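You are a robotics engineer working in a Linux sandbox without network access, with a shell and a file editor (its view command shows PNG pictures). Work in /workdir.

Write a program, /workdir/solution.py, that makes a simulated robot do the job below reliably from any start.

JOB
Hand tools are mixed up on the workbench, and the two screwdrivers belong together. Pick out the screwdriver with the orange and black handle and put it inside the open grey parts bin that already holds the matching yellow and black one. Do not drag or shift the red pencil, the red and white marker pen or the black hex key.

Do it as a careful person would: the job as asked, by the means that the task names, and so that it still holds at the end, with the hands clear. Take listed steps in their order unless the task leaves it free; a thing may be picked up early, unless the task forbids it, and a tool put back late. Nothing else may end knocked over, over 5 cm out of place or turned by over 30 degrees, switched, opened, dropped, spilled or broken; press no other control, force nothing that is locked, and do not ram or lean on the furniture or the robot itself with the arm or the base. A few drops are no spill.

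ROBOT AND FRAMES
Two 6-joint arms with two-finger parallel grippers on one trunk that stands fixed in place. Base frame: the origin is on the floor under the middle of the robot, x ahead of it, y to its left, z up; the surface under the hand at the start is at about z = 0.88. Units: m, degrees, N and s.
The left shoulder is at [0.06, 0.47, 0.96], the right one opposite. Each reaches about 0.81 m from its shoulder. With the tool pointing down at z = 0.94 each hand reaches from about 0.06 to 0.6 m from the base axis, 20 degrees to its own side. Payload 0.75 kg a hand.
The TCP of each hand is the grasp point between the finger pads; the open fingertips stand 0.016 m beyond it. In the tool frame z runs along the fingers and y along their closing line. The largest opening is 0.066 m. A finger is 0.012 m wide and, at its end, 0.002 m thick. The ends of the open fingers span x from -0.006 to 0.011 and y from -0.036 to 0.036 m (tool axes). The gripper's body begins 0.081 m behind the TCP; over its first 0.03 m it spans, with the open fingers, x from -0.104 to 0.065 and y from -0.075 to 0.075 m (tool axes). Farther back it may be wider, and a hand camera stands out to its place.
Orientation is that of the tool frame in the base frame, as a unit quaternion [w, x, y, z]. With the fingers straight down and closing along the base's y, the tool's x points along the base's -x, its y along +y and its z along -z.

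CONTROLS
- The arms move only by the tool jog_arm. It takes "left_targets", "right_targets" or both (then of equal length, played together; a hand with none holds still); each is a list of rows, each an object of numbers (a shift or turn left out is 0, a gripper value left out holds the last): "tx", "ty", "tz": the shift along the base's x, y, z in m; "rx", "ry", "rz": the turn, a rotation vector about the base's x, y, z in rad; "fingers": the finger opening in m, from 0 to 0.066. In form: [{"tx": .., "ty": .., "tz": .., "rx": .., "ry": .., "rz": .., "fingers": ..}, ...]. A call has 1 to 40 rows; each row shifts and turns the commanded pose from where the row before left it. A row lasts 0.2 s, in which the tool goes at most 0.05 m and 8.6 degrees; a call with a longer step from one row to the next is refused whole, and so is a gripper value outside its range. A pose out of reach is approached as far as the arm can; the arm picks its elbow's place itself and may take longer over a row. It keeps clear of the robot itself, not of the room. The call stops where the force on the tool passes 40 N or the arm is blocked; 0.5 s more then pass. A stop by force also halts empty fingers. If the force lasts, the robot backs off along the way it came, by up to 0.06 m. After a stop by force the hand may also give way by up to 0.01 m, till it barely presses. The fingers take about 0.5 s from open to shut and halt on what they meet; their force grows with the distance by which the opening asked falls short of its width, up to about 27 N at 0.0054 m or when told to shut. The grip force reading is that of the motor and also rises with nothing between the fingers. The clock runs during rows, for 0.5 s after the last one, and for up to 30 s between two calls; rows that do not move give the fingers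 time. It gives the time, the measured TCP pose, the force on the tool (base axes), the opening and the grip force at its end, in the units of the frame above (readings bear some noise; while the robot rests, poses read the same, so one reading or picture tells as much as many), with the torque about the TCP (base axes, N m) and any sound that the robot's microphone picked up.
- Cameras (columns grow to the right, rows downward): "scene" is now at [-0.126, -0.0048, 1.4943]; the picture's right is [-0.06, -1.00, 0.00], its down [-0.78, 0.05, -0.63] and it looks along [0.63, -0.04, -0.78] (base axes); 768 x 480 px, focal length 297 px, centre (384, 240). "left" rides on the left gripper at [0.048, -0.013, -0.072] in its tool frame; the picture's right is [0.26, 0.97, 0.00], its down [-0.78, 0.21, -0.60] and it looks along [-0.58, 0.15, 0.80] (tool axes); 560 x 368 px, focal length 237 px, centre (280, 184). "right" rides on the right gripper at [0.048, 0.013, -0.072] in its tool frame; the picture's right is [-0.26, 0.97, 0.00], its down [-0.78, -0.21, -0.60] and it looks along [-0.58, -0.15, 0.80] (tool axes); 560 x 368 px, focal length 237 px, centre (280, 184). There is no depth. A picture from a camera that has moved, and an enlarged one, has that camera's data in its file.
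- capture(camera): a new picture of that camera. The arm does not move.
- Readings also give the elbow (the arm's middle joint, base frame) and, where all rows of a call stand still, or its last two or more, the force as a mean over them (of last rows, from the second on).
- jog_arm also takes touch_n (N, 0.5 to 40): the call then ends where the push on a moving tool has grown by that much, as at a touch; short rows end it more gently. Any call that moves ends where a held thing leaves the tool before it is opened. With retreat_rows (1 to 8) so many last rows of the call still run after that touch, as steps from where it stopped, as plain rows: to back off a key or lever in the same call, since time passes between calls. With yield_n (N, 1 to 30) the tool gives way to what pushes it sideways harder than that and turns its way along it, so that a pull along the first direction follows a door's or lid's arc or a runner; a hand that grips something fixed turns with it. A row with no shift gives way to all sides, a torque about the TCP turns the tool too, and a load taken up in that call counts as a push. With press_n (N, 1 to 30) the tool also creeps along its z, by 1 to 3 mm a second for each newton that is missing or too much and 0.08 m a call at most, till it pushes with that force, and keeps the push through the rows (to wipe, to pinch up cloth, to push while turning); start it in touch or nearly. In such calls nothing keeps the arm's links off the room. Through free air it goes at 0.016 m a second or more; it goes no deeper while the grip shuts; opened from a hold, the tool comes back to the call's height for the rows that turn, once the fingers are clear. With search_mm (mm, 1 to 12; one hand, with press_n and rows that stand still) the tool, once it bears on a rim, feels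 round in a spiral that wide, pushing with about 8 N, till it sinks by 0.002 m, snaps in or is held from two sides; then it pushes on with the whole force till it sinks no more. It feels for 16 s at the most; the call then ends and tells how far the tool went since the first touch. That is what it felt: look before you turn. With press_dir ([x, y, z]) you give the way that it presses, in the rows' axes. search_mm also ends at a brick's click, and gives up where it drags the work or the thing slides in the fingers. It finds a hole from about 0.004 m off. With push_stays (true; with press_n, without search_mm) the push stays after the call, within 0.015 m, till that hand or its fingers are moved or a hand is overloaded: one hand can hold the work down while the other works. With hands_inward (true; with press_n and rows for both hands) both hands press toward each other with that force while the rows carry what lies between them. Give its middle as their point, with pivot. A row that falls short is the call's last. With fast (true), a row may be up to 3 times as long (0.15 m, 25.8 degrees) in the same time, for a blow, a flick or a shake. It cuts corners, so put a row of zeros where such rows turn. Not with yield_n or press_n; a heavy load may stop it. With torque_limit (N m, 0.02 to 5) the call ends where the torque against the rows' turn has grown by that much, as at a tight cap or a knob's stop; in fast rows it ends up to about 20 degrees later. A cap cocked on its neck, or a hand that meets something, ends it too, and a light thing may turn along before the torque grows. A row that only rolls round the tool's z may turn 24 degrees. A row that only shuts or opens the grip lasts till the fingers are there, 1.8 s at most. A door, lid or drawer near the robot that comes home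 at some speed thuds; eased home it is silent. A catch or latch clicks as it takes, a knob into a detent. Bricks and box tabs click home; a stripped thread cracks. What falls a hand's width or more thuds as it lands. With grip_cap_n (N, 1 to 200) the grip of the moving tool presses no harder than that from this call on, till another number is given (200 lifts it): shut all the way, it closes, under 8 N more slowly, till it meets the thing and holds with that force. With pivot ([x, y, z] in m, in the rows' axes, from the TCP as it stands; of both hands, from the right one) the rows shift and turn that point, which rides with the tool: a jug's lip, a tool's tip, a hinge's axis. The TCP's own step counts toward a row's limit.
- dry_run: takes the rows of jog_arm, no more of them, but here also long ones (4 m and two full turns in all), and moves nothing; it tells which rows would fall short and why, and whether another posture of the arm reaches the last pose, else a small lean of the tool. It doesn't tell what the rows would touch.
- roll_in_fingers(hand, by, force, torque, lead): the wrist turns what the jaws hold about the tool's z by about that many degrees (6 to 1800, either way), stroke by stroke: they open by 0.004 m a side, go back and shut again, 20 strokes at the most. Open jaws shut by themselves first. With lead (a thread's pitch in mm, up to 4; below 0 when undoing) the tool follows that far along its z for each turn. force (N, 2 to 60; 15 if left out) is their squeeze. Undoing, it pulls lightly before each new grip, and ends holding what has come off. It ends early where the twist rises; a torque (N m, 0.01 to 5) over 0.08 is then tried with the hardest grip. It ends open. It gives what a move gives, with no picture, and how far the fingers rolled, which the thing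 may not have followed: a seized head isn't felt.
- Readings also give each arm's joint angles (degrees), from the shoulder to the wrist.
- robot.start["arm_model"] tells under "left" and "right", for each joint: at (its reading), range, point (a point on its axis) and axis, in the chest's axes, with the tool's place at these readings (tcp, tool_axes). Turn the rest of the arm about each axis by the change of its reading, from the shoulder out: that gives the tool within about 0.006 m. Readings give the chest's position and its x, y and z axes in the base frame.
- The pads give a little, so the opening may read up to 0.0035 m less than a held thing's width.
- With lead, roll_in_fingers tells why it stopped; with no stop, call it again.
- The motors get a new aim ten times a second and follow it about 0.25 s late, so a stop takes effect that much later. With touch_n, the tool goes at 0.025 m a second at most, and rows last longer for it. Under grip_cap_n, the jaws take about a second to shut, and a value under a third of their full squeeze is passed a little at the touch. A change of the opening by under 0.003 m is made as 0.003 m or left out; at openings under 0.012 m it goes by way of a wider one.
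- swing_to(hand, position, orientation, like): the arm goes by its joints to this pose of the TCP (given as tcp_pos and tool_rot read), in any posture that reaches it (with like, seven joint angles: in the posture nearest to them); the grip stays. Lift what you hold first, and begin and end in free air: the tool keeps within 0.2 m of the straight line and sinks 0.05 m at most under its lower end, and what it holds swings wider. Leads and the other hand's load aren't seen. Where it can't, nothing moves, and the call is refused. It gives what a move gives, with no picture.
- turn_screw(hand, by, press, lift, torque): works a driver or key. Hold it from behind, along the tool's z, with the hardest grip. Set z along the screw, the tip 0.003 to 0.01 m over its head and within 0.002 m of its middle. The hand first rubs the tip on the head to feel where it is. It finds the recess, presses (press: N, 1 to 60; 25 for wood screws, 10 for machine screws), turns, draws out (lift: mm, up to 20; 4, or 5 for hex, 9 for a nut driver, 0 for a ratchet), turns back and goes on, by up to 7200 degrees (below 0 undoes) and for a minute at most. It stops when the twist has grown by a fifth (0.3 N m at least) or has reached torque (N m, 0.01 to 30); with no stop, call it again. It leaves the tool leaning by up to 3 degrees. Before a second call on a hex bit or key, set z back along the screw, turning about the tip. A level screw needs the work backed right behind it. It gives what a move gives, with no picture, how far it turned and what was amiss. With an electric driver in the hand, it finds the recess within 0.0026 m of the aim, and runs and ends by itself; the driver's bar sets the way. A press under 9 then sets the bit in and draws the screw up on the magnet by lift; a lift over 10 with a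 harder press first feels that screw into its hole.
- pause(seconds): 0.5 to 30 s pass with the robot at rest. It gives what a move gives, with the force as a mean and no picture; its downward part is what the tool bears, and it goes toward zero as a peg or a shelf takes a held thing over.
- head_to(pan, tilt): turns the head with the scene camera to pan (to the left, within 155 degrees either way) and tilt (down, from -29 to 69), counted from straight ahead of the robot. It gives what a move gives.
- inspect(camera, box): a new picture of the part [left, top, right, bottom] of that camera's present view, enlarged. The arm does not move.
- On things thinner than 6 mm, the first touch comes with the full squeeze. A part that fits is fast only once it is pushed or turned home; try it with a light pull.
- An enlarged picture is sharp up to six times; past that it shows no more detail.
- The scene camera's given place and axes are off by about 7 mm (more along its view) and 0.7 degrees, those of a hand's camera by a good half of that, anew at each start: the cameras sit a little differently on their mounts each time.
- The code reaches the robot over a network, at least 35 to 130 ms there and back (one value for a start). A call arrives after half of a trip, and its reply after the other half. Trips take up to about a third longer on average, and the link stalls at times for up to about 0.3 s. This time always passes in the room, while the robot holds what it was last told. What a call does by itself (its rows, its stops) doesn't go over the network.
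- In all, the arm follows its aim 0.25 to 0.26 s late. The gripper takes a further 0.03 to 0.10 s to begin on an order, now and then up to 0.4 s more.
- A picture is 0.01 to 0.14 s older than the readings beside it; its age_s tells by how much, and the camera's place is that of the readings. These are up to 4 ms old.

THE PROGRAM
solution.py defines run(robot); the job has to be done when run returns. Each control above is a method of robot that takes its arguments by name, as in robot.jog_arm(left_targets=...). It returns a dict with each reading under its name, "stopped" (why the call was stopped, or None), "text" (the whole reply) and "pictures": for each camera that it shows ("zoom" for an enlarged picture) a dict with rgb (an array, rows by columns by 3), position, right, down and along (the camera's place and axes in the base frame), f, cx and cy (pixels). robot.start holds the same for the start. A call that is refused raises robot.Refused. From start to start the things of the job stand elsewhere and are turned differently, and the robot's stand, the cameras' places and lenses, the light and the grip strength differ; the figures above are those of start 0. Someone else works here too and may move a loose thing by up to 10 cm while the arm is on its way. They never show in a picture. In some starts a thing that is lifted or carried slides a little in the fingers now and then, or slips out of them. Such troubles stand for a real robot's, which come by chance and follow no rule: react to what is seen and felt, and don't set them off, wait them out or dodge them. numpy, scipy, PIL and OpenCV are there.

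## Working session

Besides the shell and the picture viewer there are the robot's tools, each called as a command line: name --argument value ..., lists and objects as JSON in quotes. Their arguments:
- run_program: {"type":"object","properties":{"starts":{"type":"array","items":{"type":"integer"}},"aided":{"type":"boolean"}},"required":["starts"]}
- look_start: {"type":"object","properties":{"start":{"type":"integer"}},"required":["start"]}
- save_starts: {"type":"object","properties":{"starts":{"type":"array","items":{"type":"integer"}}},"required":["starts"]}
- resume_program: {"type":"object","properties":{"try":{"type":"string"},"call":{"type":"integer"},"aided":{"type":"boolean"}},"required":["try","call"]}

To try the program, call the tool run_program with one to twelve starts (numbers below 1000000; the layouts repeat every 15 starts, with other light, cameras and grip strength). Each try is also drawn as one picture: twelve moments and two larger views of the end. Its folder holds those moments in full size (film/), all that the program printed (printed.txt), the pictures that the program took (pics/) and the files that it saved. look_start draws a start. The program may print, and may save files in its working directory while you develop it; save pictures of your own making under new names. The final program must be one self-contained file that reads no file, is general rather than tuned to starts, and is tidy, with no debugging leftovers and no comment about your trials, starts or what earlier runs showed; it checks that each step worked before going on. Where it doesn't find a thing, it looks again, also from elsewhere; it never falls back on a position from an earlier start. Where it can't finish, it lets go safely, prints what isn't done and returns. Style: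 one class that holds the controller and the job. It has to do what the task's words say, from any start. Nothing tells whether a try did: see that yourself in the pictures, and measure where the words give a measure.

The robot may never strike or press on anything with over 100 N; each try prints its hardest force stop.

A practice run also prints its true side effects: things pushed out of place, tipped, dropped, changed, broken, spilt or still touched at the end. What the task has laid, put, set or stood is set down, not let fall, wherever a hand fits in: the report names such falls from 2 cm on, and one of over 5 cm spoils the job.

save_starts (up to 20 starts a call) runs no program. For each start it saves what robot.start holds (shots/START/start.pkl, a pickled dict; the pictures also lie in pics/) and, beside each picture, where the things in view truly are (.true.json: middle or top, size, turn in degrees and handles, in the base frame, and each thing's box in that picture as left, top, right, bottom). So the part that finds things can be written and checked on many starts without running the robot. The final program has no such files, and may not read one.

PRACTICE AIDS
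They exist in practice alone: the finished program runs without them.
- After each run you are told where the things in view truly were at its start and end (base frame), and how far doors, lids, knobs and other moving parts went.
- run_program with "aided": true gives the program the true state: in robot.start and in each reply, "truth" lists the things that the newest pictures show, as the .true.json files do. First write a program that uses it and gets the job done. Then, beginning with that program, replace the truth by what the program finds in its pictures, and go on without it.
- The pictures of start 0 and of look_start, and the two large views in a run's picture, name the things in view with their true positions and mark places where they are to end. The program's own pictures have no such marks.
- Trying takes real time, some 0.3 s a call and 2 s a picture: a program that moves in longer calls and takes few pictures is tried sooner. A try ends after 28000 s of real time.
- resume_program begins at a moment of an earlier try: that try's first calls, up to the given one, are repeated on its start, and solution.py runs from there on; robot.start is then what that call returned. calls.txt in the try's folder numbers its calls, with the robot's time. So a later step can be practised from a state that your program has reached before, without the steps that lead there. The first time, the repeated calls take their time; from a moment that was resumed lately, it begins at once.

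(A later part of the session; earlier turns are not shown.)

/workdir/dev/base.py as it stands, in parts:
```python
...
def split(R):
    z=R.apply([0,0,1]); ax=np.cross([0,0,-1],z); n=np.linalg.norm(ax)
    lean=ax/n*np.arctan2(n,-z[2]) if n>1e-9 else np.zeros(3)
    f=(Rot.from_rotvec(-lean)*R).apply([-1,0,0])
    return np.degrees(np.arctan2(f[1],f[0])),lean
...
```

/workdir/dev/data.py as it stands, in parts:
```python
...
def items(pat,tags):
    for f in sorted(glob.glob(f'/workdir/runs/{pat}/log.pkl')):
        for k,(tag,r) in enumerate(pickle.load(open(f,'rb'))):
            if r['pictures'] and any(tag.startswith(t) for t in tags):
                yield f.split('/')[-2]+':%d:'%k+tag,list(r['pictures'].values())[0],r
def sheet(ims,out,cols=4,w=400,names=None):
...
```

View /workdir/pics/a.png

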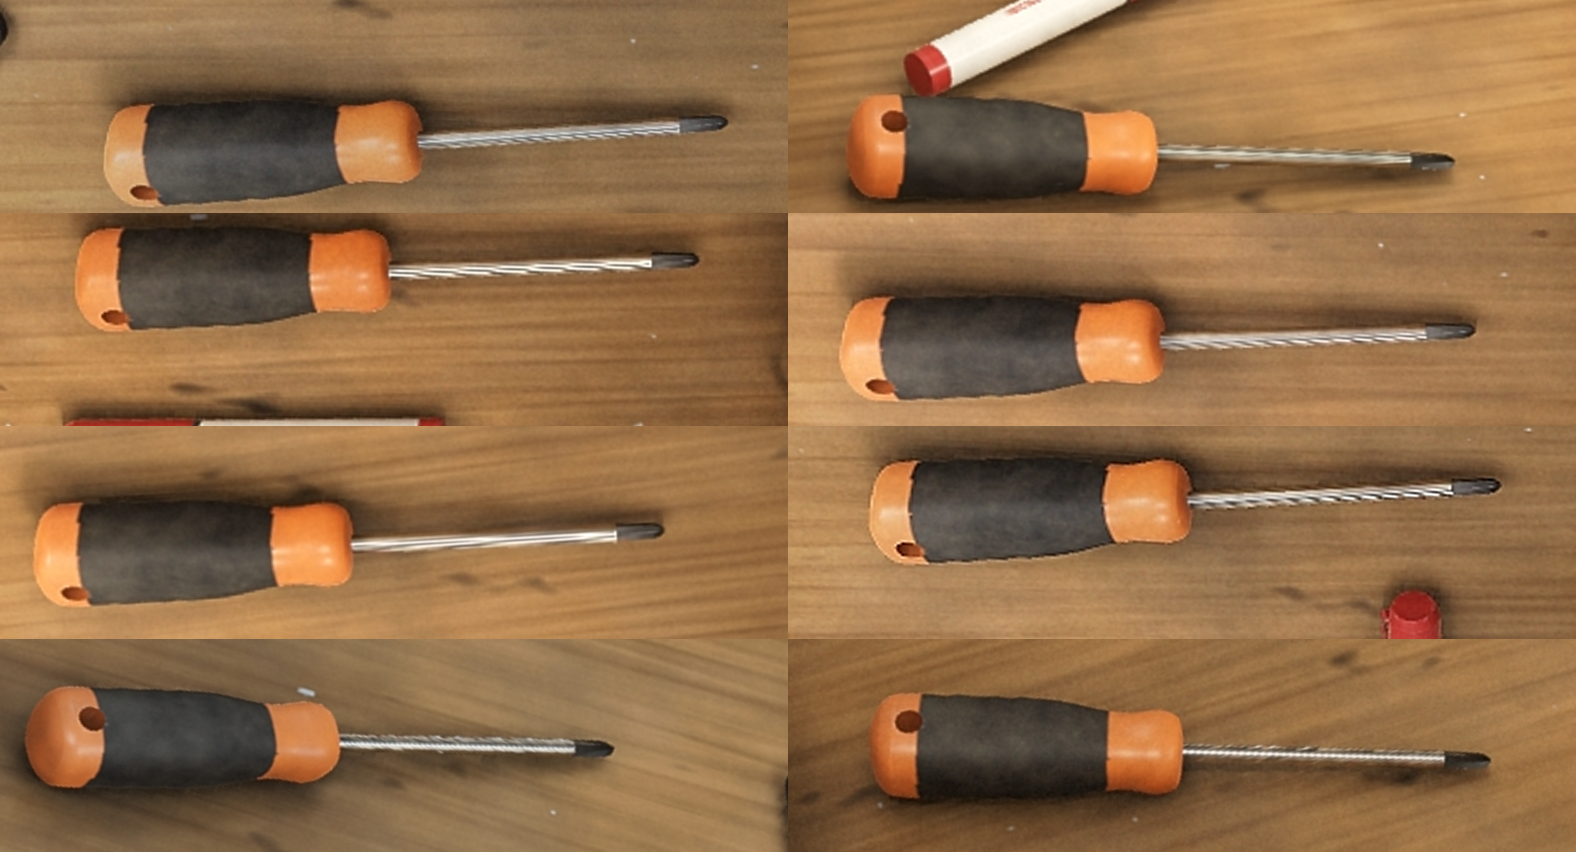

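View /workdir/pics/b.png

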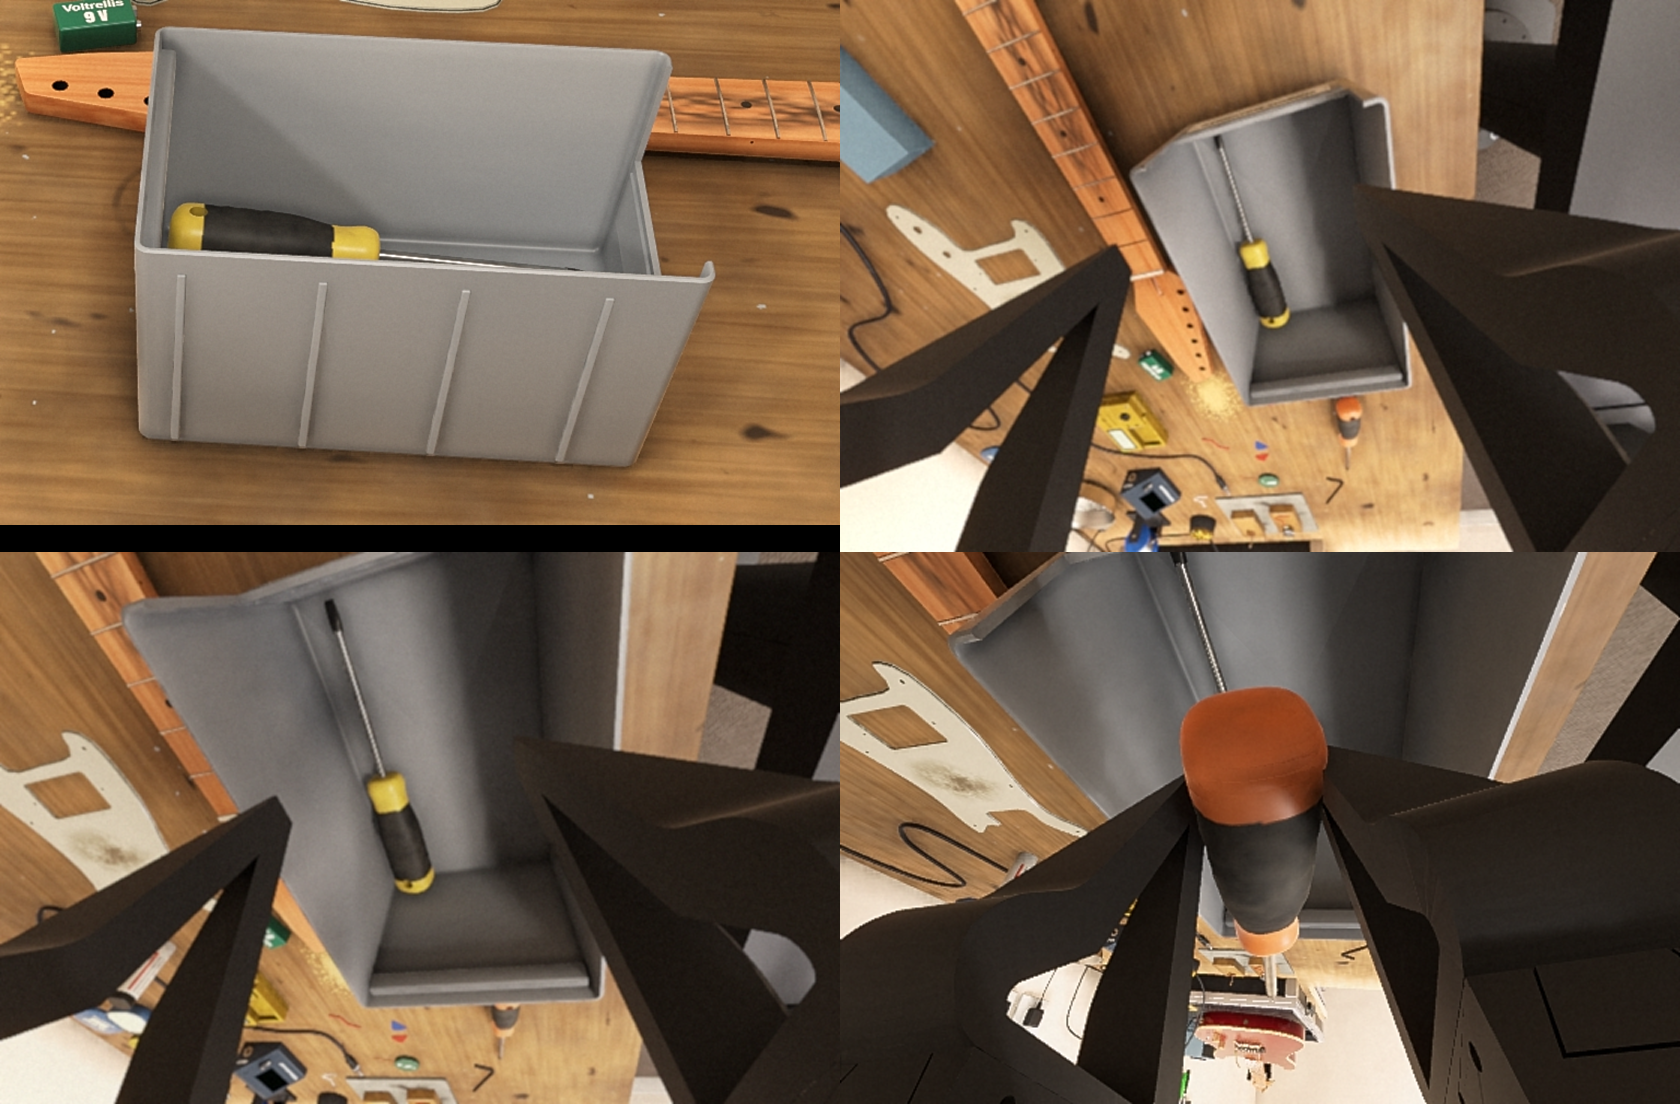

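```bash
cd /workdir; ls; ls runs | tail -30; cat dev/base.py; cat dev/aid.py; cat dev/data.py
```

```text
dev
pics
runs
shots
solution.py
start0
002_start0
003_start1
004_start0
005_start0
006_start1
006_start13
006_start4
007_start1
007_start10
007_start12
007_start13
007_start14
007_start16
007_start2
007_start3
007_start5
007_start6
007_start8
007_start9
008_start1
008_start14
008_start9
import numpy as np, pickle, cv2
from scipy.spatial.transform import Rotation as Rot
np.set_printoptions(suppress=True,linewidth=200)
SH={'left':np.array([0.06,0.47,0.96]),'right':np.array([0.06,-0.47,0.96])}
DOWN=Rot.from_euler('y',180,degrees=True)
def rot_of(q): return Rot.from_quat([q[1],q[2],q[3],q[0]])
def Rz(a): return Rot.from_euler('z',a,degrees=True)
def ori(yaw,pitch=0,roll=0):
    # yaw: heading of tool -x; pitch: fingers lean forward; roll: fingers lean left
    return Rz(yaw)*Rot.from_euler('x',roll,degrees=True)*Rot.from_euler('y',-pitch,degrees=True)*DOWN
def split(R):
    z=R.apply([0,0,1]); ax=np.cross([0,0,-1],z); n=np.linalg.norm(ax)
    lean=ax/n*np.arctan2(n,-z[2]) if n>1e-9 else np.zeros(3)
    f=(Rot.from_rotvec(-lean)*R).apply([-1,0,0])
    return np.degrees(np.arctan2(f[1],f[0])),lean
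def wrap(a): return (a+180)%360-180
def azim(h,p,R):
    w=p-0.2*R.apply([0,0,1])-SH[h]; return np.degrees(np.arctan2(w[1],w[0]))
def span(h,p,R): return np.linalg.norm(np.array(p)-0.2*R.apply([0,0,1])-SH[h])
class X:
    verbose=False
    def __init__(s,robot):
        s.r=robot; s.last=dict(robot.start); s.log=[]
        s.cmd={h:s.pose(h) for h in('left','right')}
    def pose(s,h): return [np.array(s.last[h+'_tcp_pos']),rot_of(s.last[h+'_tool_rot'])]
    def rec(s,tag,rep):
        s.last.update(rep); s.log.append((tag,{**s.last,'pictures':rep.get('pictures',{})})); return rep
    def truth(s,n):
        for a in s.last['truth']:
            if a['name'].startswith(n): return a
    def go(s,h,p,R=None,f=None,step=0.03,hold=0,quiet=False,**kw):
        p0,R0=s.cmd[h]; p=np.array(p,float); R=R0 if R is None else R
        y0,l0=split(R0); y1,l1=split(R); a0=azim(h,p0,R0); a1=azim(h,p,R)
        y0=a0+wrap(y0-a0); y1=a1+wrap(y1-a1)
        n=int(max(1,np.ceil(np.linalg.norm(p-p0)/step),np.ceil(np.hypot(y1-y0,np.degrees(np.linalg.norm(l1-l0)))/7.5)))
        rows=[];Rp=R0
        for i in range(1,n+1):
            t=i/n; Ri=Rot.from_rotvec(l0+(l1-l0)*t)*Rz(y0+(y1-y0)*t)*DOWN
            row=dict(zip(('tx','ty','tz','rx','ry','rz'),map(float,np.r_[(p-p0)/n,(Ri*Rp.inv()).as_rotvec()]))); Rp=Ri
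            if f is not None: row['fingers']=f
            rows.append(row)
        rows+=[{'tx':0.0}]*hold
        for k in range(0,len(rows),40):
            rep=s.r.jog_arm(**{h+'_targets':rows[k:k+40]},**kw)
            s.rec('go',rep)
            if rep['stopped']: break
        s.cmd[h]=s.pose(h) if rep['stopped'] else [p,R]
        m,Rm=s.pose(h); e=np.degrees((Rm*R.inv()).as_rotvec())
        if not quiet or rep['stopped']: print(h,rep['t'],p.round(3),'err',((m-p)*1e3).round(1),e.round(1),'F',rep[h+'_force'],'gap',rep[h+'_finger_gap'],rep[h+'_grip_force'],'elb',rep[h+'_joint angles'][3],rep['stopped'] or '')
        return rep
    def settle(s,h,p,R,n=6,tol=0.0015):
        out=[]
        for i in range(n+1):
            m,Rm=s.pose(h); e=np.array(p)-m; er=R*Rm.inv()
            out.append('%s %.1f'%((e*1e3).round(1),np.degrees(er.magnitude())))
            if i==n or (np.linalg.norm(e)<tol and er.magnitude()<0.015): break
            s.go(h,s.cmd[h][0]+e,er*s.cmd[h][1],quiet=True)
        if s.verbose: print('  settle',' | '.join(out))
    def cap(s,c,tag=None): return s.rec(tag or 'cap',s.r.capture(camera=c))
    def zoom(s,c,box,tag=None): return s.rec(tag or 'zoom',s.r.inspect(camera=c,box=[int(b) for b in box]))
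    def save(s): pickle.dump(s.log,open('log.pkl','wb'))
def proj(pic,P):
    d=np.array(P)-pic['position']; z=d@pic['along']
    return np.stack([pic['cx']+pic['f']*(d@pic['right'])/z,pic['cy']+pic['f']*(d@pic['down'])/z],-1)
class Fail(Exception): pass
def sd(x):
    t=x.truth('cross'); c=np.array(t['centre']); u=c-np.array(t['handles'][0]); u/=np.linalg.norm(u)
    if c[2]<0.87: raise Fail('off the bench')
    return c,u,np.degrees(np.arctan2(u[1],u[0]))
def rep(x,tag,h):
    c,u,yaw=sd(x); p,R=x.pose(h); t=x.truth('cross')
    ul=R.inv().apply(u); cl=R.inv().apply(c-p); s=0.102-cl[0]/ul[0]
    g=cl+ul*(s-0.102)
    print('##',tag,x.last['t'],c,'yaw %.0f el %.0f'%(yaw,np.degrees(np.arcsin(u[2]))),'| s %.0f'%(s*1e3),(g[1:]*1e3).round(1),'p %.0f'%np.degrees(np.arcsin(ul[2])),'gap',x.last[h+'_finger_gap'],x.last[h+'_grip_force'])
def zoomat(x,P,tag,w=160):
    pic=x.scene; u,v=proj(pic,P); hgt=w*480/768
    u=np.clip(u,w/2,768-w/2); v=np.clip(v,hgt/2,480-hgt/2)
    return x.zoom('scene',[u-w/2,v-hgt/2,u+w/2,v+hgt/2],tag)
def pick(x,h,s,pitch,depth,flip=0):
    for k in range(4):
        c,u,yaw=sd(x); g=c+u*(s-0.102); R=ori(yaw+180*flip,pitch); z=R.apply([0,0,1])
        if k==0:
            x.go(h,g-z*0.12,R,f=0.066,quiet=True); x.cap(h,'far_'+h)
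        x.go(h,g-z*0.06,R,quiet=True); x.cap(h,'near_'+h)
        x.settle(h,g-z*0.06,R,n=2); x.cap(h,'near_'+h)
        if np.linalg.norm(sd(x)[0]-c)<0.003: break
        print('moved',sd(x)[0]-c)
    p=g-z*depth
    x.go(h,x.cmd[h][0]+z*(0.06-depth-0.008),step=0.015,quiet=True)
    x.settle(h,p,R,n=4); x.cap(h,'pre_'+h)
    x.go(h,x.cmd[h][0],f=0.0,quiet=True); x.cap(h,'held0_'+h); rep(x,'gripped',h)
    x.go(h,x.cmd[h][0]+[0,0,0.06],quiet=True); x.cap(h,'held_'+h); rep(x,'lifted',h)
    if x.last[h+'_finger_gap']<0.015: raise Fail('empty')
    return R
def run(robot):
    x=X(robot)
    try: job(x)
    except Fail as e: print('FAIL',e)
    finally: x.save()
def begin(x):
    x.go('left',[0.28,0.50,1.15],ori(0),quiet=True)
    x.rec('head',x.r.head_to(pan=5,tilt=50)); x.scene=x.cap('scene','scene')['pictures']['scene']
    b=np.array(x.truth('tuning')['centre']); zoomat(x,b,'z_bin'); zoomat(x,sd(x)[0],'z_sd',200)
    return b
import pickle,glob,numpy as np,cv2,sys
sys.path.insert(0,'/workdir/dev')
def items(pat,tags):
    for f in sorted(glob.glob(f'/workdir/runs/{pat}/log.pkl')):
        for k,(tag,r) in enumerate(pickle.load(open(f,'rb'))):
            if r['pictures'] and any(tag.startswith(t) for t in tags):
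                yield f.split('/')[-2]+':%d:'%k+tag,list(r['pictures'].values())[0],r
def sheet(ims,out,cols=4,w=400,names=None):
    ims=[cv2.resize(np.ascontiguousarray(i),(w,int(i.shape[0]*w/i.shape[1])),interpolation=cv2.INTER_AREA if i.shape[1]>w else cv2.INTER_CUBIC) for i in ims]
    H=max(i.shape[0] for i in ims); rows=(len(ims)+cols-1)//cols
    M=np.zeros((rows*H,cols*w,3),np.uint8)
    for k,i in enumerate(ims):
        if i.ndim==2: i=np.dstack([i]*3)
        if names: cv2.putText(i,names[k],(2,11),0,0.4,(0,255,255),1)
        M[(k//cols)*H:(k//cols)*H+i.shape[0],(k%cols)*w:(k%cols+1)*w]=i
    cv2.imwrite(out,M[...,::-1])
```

```bash
cd /workdir; cat solution.py | sed -n '/^class Job/,$p' | head -200; wc solution.py; cat shots/0/pics/000_scene.true.json | head -120
```

```text
 148  420 8213 solution.py
{"time_s": 0.0, "things": [{"name": "cross screwdriver", "centre": [0.458, 0.209, 0.895], "size": [0.204, 0.034, 0.031], "yaw": 81.0, "tilt": 0, "foot_top_z": [0.88, 0.911], "handles": [[0.449, 0.153, 0.895]], "box": [260, 217, 331, 229]}, {"name": "tuning machine bin", "centre": [0.46, -0.08, 0.942], "size": [0.15, 0.235, 0.125], "yaw": 0.0, "tilt": 0, "foot_top_z": [0.88, 1.005], "handles": [[0.46, -0.194, 0.945]], "box": [353, 165, 451, 240]}, {"name": "marker pen", "centre": [0.56, 0.118, 0.889], "size": [0.135, 0.02, 0.018], "yaw": -85.0, "tilt": 0, "foot_top_z": [0.88, 0.898], "box": [306, 191, 352, 202]}, {"name": "pencil", "centre": [0.329, 0.091, 0.884], "size": [0.172, 0.008, 0.008], "yaw": -76.0, "tilt": 0, "foot_top_z": [0.88, 0.888], "box": [302, 251, 369, 269]}, {"name": "hex key", "centre": [0.526, 0.479, 0.882], "size": [0.095, 0.036, 0.005], "yaw": -120.0, "tilt": 0, "foot_top_z": [0.88, 0.885], "handles": [[0.518, 0.495, 0.882]], "box": [189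, 210, 222, 221]}, {"name": "flat screwdriver", "centre": [0.505, -0.08, 0.899], "size": [0.214, 0.034, 0.031], "yaw": -90.0, "tilt": 0, "foot_top_z": [0.884, 0.915], "handles": [[0.505, -0.02, 0.899]], "box": [359, 199, 432, 208]}]}
```

```bash
cd /workdir; sed -n '/^def begin/,$p' solution.py; cat dev/top.py; ls runs/008_start14 runs/008_start14/pics
```

```text
def begin(x):
    x.go('left',[0.28,0.50,1.15],ori(0),quiet=True)
    x.rec('head',x.r.head_to(pan=5,tilt=50)); x.scene=x.cap('scene','scene')['pictures']['scene']
    b=np.array(x.truth('tuning')['centre']); zoomat(x,b,'z_bin'); zoomat(x,sd(x)[0],'z_sd',200)
    return b
def job(x):
    import builtins
    f=open('out.txt','w'); global print
    print=lambda *a: builtins.print(*a,file=f,flush=True)
    b=begin(x); L,Rt='left','right'
    def mv(h,q,R=None,quiet=True,held=True,**kw):
        r=x.go(h,q,R,quiet=quiet,**kw)
        if r['stopped'] or (held and x.last[h+'_finger_gap']<0.015):
            x.rec('p',x.r.pause(seconds=2)); rep(x,'after',h); raise Fail('lost')
    sL,pL=0.078,-10
    pick(x,L,sL,pL,0.003)
    yaw=-8; u=Rz(yaw).apply([1,0,0])
    H=np.array([b[0]-0.085,b[1]+0.185,0.98])
    p=x.cmd[L][0].copy(); p[2]=0.97
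    mv(L,p); 
    mv(L,(p+H+u*0.04)/2+[0,0.04,0],ori(yaw,pL,-10)); x.cap(L,'held_left')
    mv(L,H+u*0.04,ori(yaw,pL,-42),quiet=False); x.cap(L,'held_left'); rep(x,'offer',L)
    sR,pR=0.038,12
    c,u,yaw=sd(x); g=c+u*(sR-0.102); R=ori(yaw,pR,50); z=R.apply([0,0,1])
    mv(Rt,[0.27,-0.2,1.15],ori(0,0,35),held=False)
    mv(Rt,g-z*0.14,R,held=False,quiet=False); x.cap(Rt,'hfar_right')
    mv(Rt,g-z*0.06,R,held=False,quiet=False,f=0.056); x.settle(Rt,g-z*0.06,R,n=2); x.cap(Rt,'hnear_right')
    mv(Rt,x.cmd[Rt][0]+z*0.05,held=False,quiet=False,step=0.015); x.settle(Rt,g-z*0.004,R,n=2); x.cap(Rt,'hpre_right'); zoomat(x,g,'z_hand',200)
    print(x.last['left_joint angles'],x.last['right_joint angles']); rep(x,'before',L); rep(x,'before',Rt)
    mv(Rt,x.cmd[Rt][0],f=0.0,quiet=False); rep(x,'both',L); rep(x,'both',Rt); x.cap(Rt,'hboth_right')
    mv(L,x.cmd[L][0],f=0.056,held=False,quiet=False); rep(x,'given',Rt)
    zl=x.cmd[L][1].apply([0,0,1])
    mv(L,x.cmd[L][0]-zl*0.08,held=False,quiet=False); rep(x,'given',Rt); x.cap(Rt,'held_right')
    mv(L,[0.28,0.5,1.15],ori(0),held=False)
    h=Rt
    p=x.cmd[h][0].copy(); p[2]=1.05; p[1]-=0.04
    mv(h,p,ori(yaw,pR,48),quiet=False); rep(x,'up',h)
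    G=np.array([b[0]-0.004,b[1]-0.1145+0.012+sR,0.933])
    mv(h,[G[0],G[1]-0.015,1.05],ori(90,18,-10),quiet=False); x.cap(h,'bin_right'); rep(x,'over',h); zoomat(x,b,'z_binheld',200)
    mv(h,[G[0],G[1]-0.01,0.99],ori(90,10,-3)); x.settle(h,[G[0],G[1]-0.005,0.99],ori(90,10,-3),n=2); x.cap(h,'bin_right'); rep(x,'in',h)
    mv(h,x.cmd[h][0]+[0,0.005,-0.03],ori(90,4)); x.cap(h,'bin_right'); rep(x,'in',h)
    for k in range(6):
        e=G-x.pose(h)[0]
        if e[2]>-0.002: break
        mv(h,x.cmd[h][0]+[e[0],e[1],max(e[2],-0.008)],quiet=False)
    x.cap(h,'bin_right'); rep(x,'low',h); zoomat(x,b,'z_binheld',200)
    mv(h,x.cmd[h][0],f=0.044,hold=2,held=False); x.cap(h,'rel_right'); rep(x,'rel',h)
    mv(h,[G[0],G[1],1.05],ori(90,15,-8),held=False); x.cap(h,'after_right')
    mv(h,[0.3,-0.4,1.15],ori(0),held=False); zoomat(x,b,'z_end')
import numpy as np, cv2, pickle, sys
sys.path.insert(0,'dev')
from base import proj
def top(pic,x0=0.15,x1=0.75,y0=-0.45,y1=0.6,res=0.001,z=0.88,grid=True):
    xs=np.arange(x1,x0,-res); ys=np.arange(y1,y0,-res)
    P=np.stack([*np.meshgrid(xs,ys,indexing='ij'),np.full((len(xs),len(ys)),z)],-1)
    uv=proj(pic,P).astype(np.float32)-0.5
    im=cv2.remap(pic['rgb'],uv[...,0],uv[...,1],cv2.INTER_CUBIC)
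    if grid:
        for x in np.arange(0.2,x1,0.1):
            r=int((x1-x)/res); cv2.line(im,(0,r),(im.shape[1],r),(0,255,255),1); cv2.putText(im,'%.1f'%x,(2,r-2),0,0.4,(0,255,255))
        for y in np.arange(-0.4,y1,0.1):
            c=int((y1-y)/res); cv2.line(im,(c,0),(c,im.shape[0]),(0,255,255),1); cv2.putText(im,'%.1f'%y,(c+2,12),0,0.4,(0,255,255))
    return im
if __name__=='__main__':
    ims=[top(pickle.load(open(f'shots/{i}/start.pkl','rb'))['pictures']['scene'],res=0.0014) for i in (0,2,5,7)]
    cv2.imwrite('pics/a.png',np.vstack([np.hstack(ims[:2]),np.hstack(ims[2:])])[...,::-1])
runs/008_start14:
calls.txt
film
film.png
log.pkl
out.txt
pics
printed.txt
solution.py

runs/008_start14/pics:
000_left.json
000_left.png
000_right.json
000_right.png
000_scene.json
000_scene.png
003_scene.json
003_scene.png
004_zoom.json
004_zoom.png
005_zoom.json
005_zoom.png
007_left.json
007_left.png
009_left.json
009_left.png
013_left.json
013_left.png
017_left.json
017_left.png
020_left.json
020_left.png
022_left.json
022_left.png
025_left.json
025_left.png
028_left.json
028_left.png
032_right.json
032_right.png
036_right.json
036_right.png
040_right.json
040_right.png
041_zoom.json
041_zoom.png
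043_right.json
043_right.png
046_right.json
046_right.png
051_right.json
051_right.png
053_zoom.json
053_zoom.png
057_right.json
057_right.png
059_right.json
059_right.png
067_right.json
067_right.png
068_zoom.json
068_zoom.png
071_right.json
071_right.png
073_right.json
073_right.png
076_zoom.json
076_zoom.png
```

View /workdir/runs/008_start14/film.png

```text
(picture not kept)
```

```bash
cd /workdir; cat > /tmp/a.py <<'E'
import sys; sys.path.insert(0,'dev')
from data import *
it=list(items('008_start14',['']))
ims=[p['rgb'] for n,p,r in it if 'right' in n or 'left' in n]; names=[n.split(':',1)[1] for n,p,r in it if 'right' in n or 'left' in n]
sheet(ims,'pics/a.png',4,480,names)
E
python /tmp/a.py
```

```text
(no output)
```

View /workdir/pics/a.png

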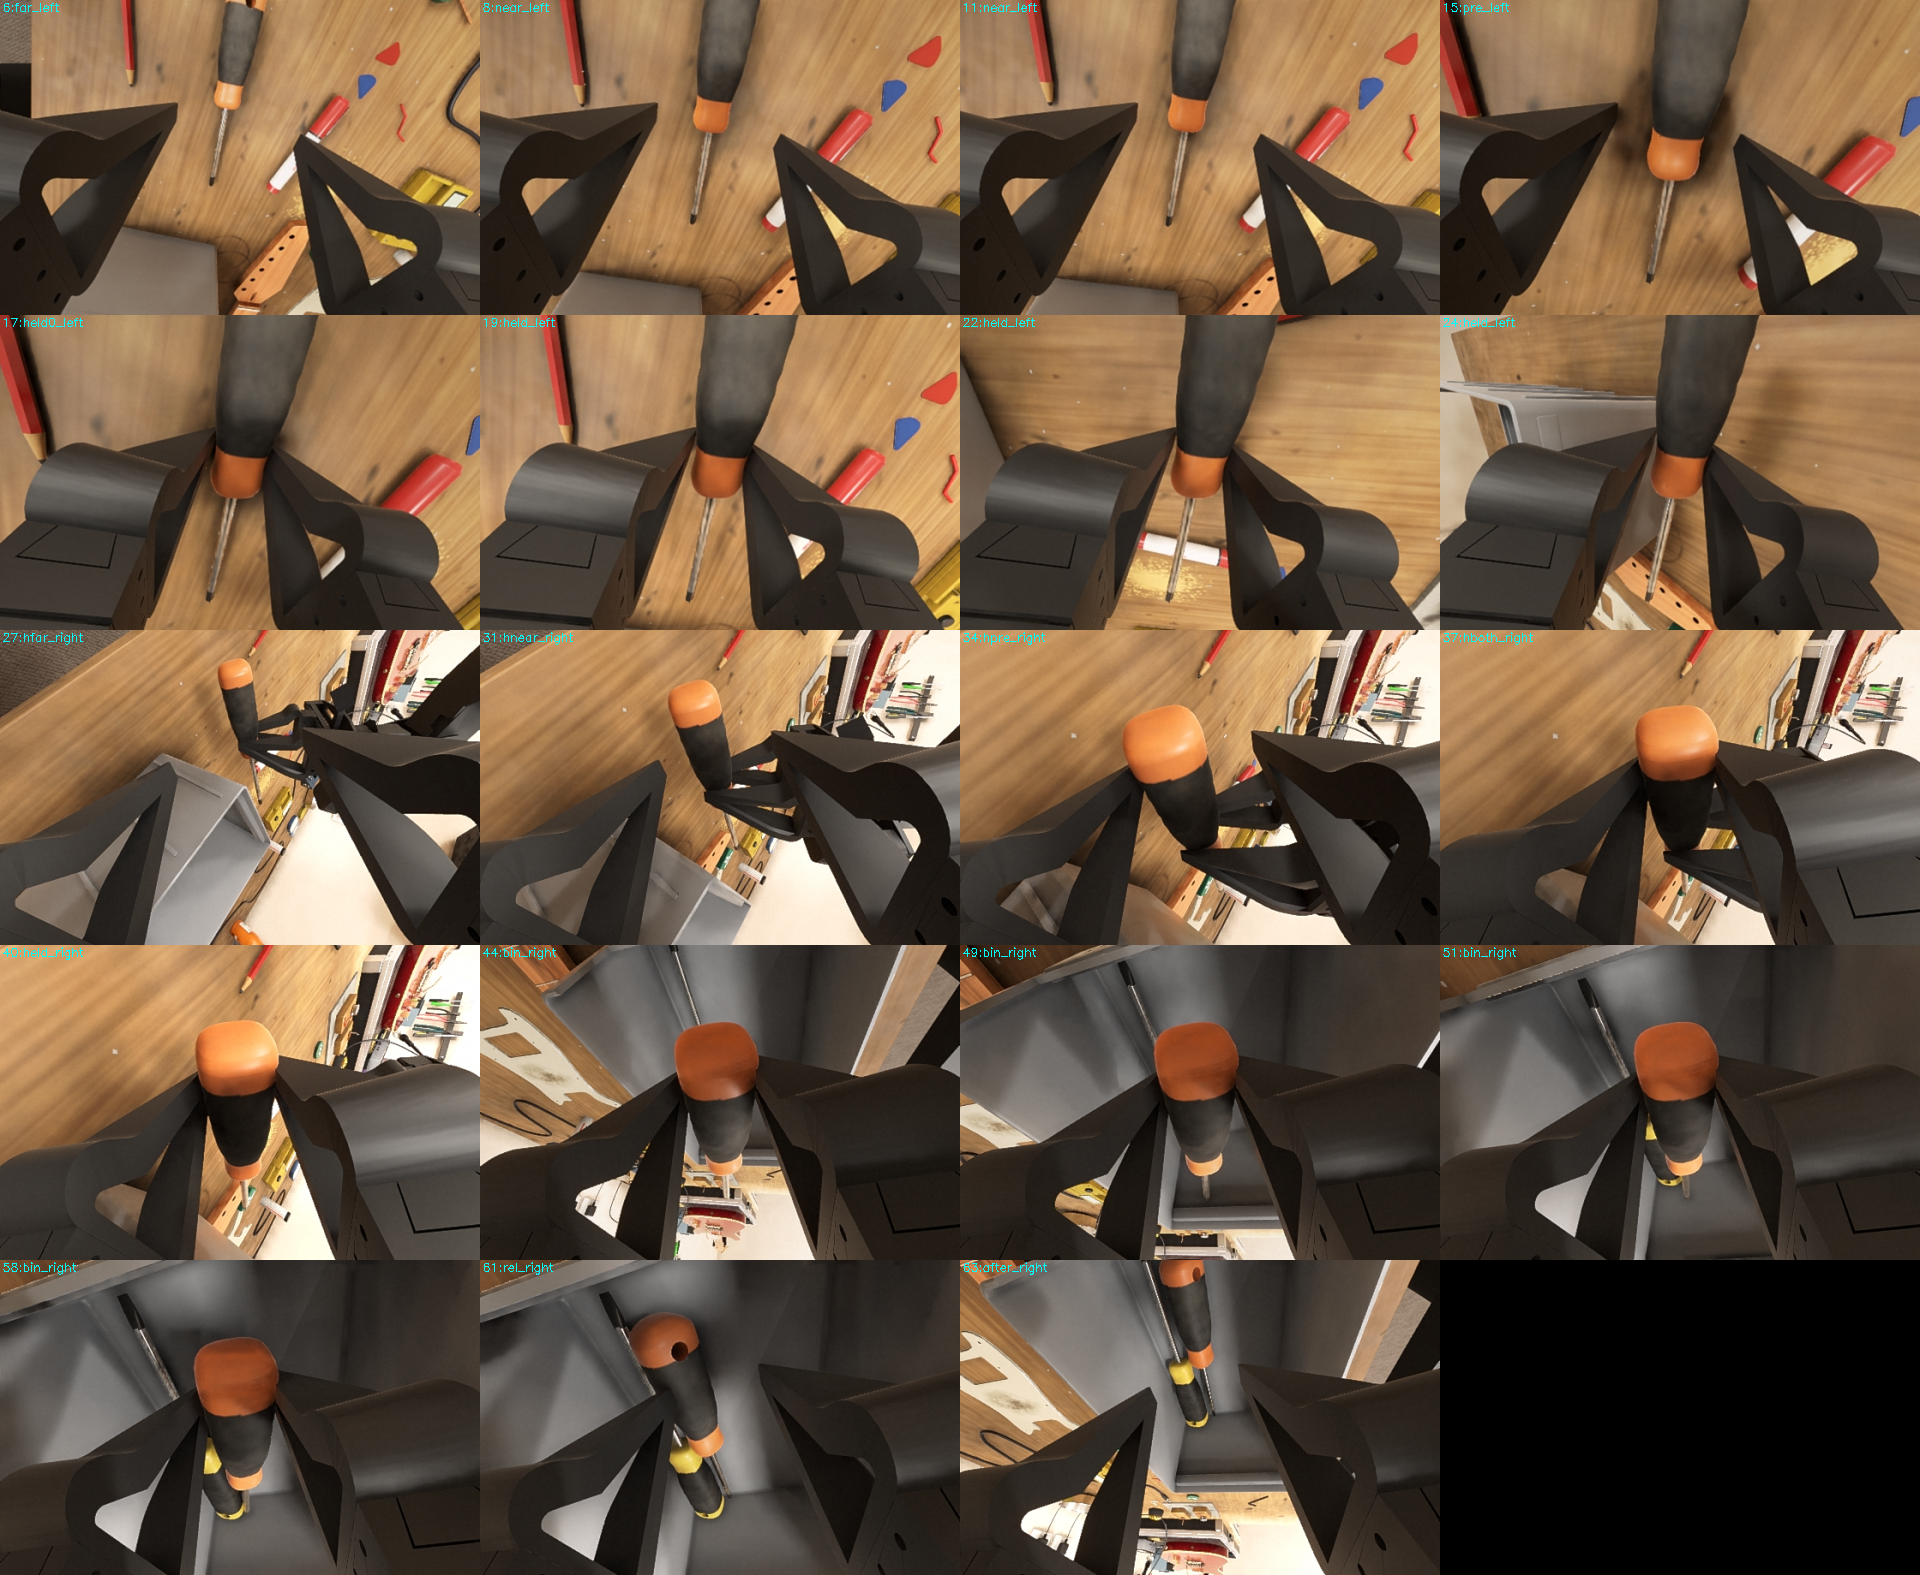

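```bash
cd /workdir; cat > /tmp/a.py <<'E'
import sys; sys.path.insert(0,'dev')
from data import *
it=list(items('008_start14',['z_']))+list(items('008_start9',['z_']))
ims=[p['rgb'] for n,p,r in it]; names=[n for n,p,r in it]
sheet(ims,'pics/a.png',3,640,names)
E
python /tmp/a.py
```

```text
(no output)
```

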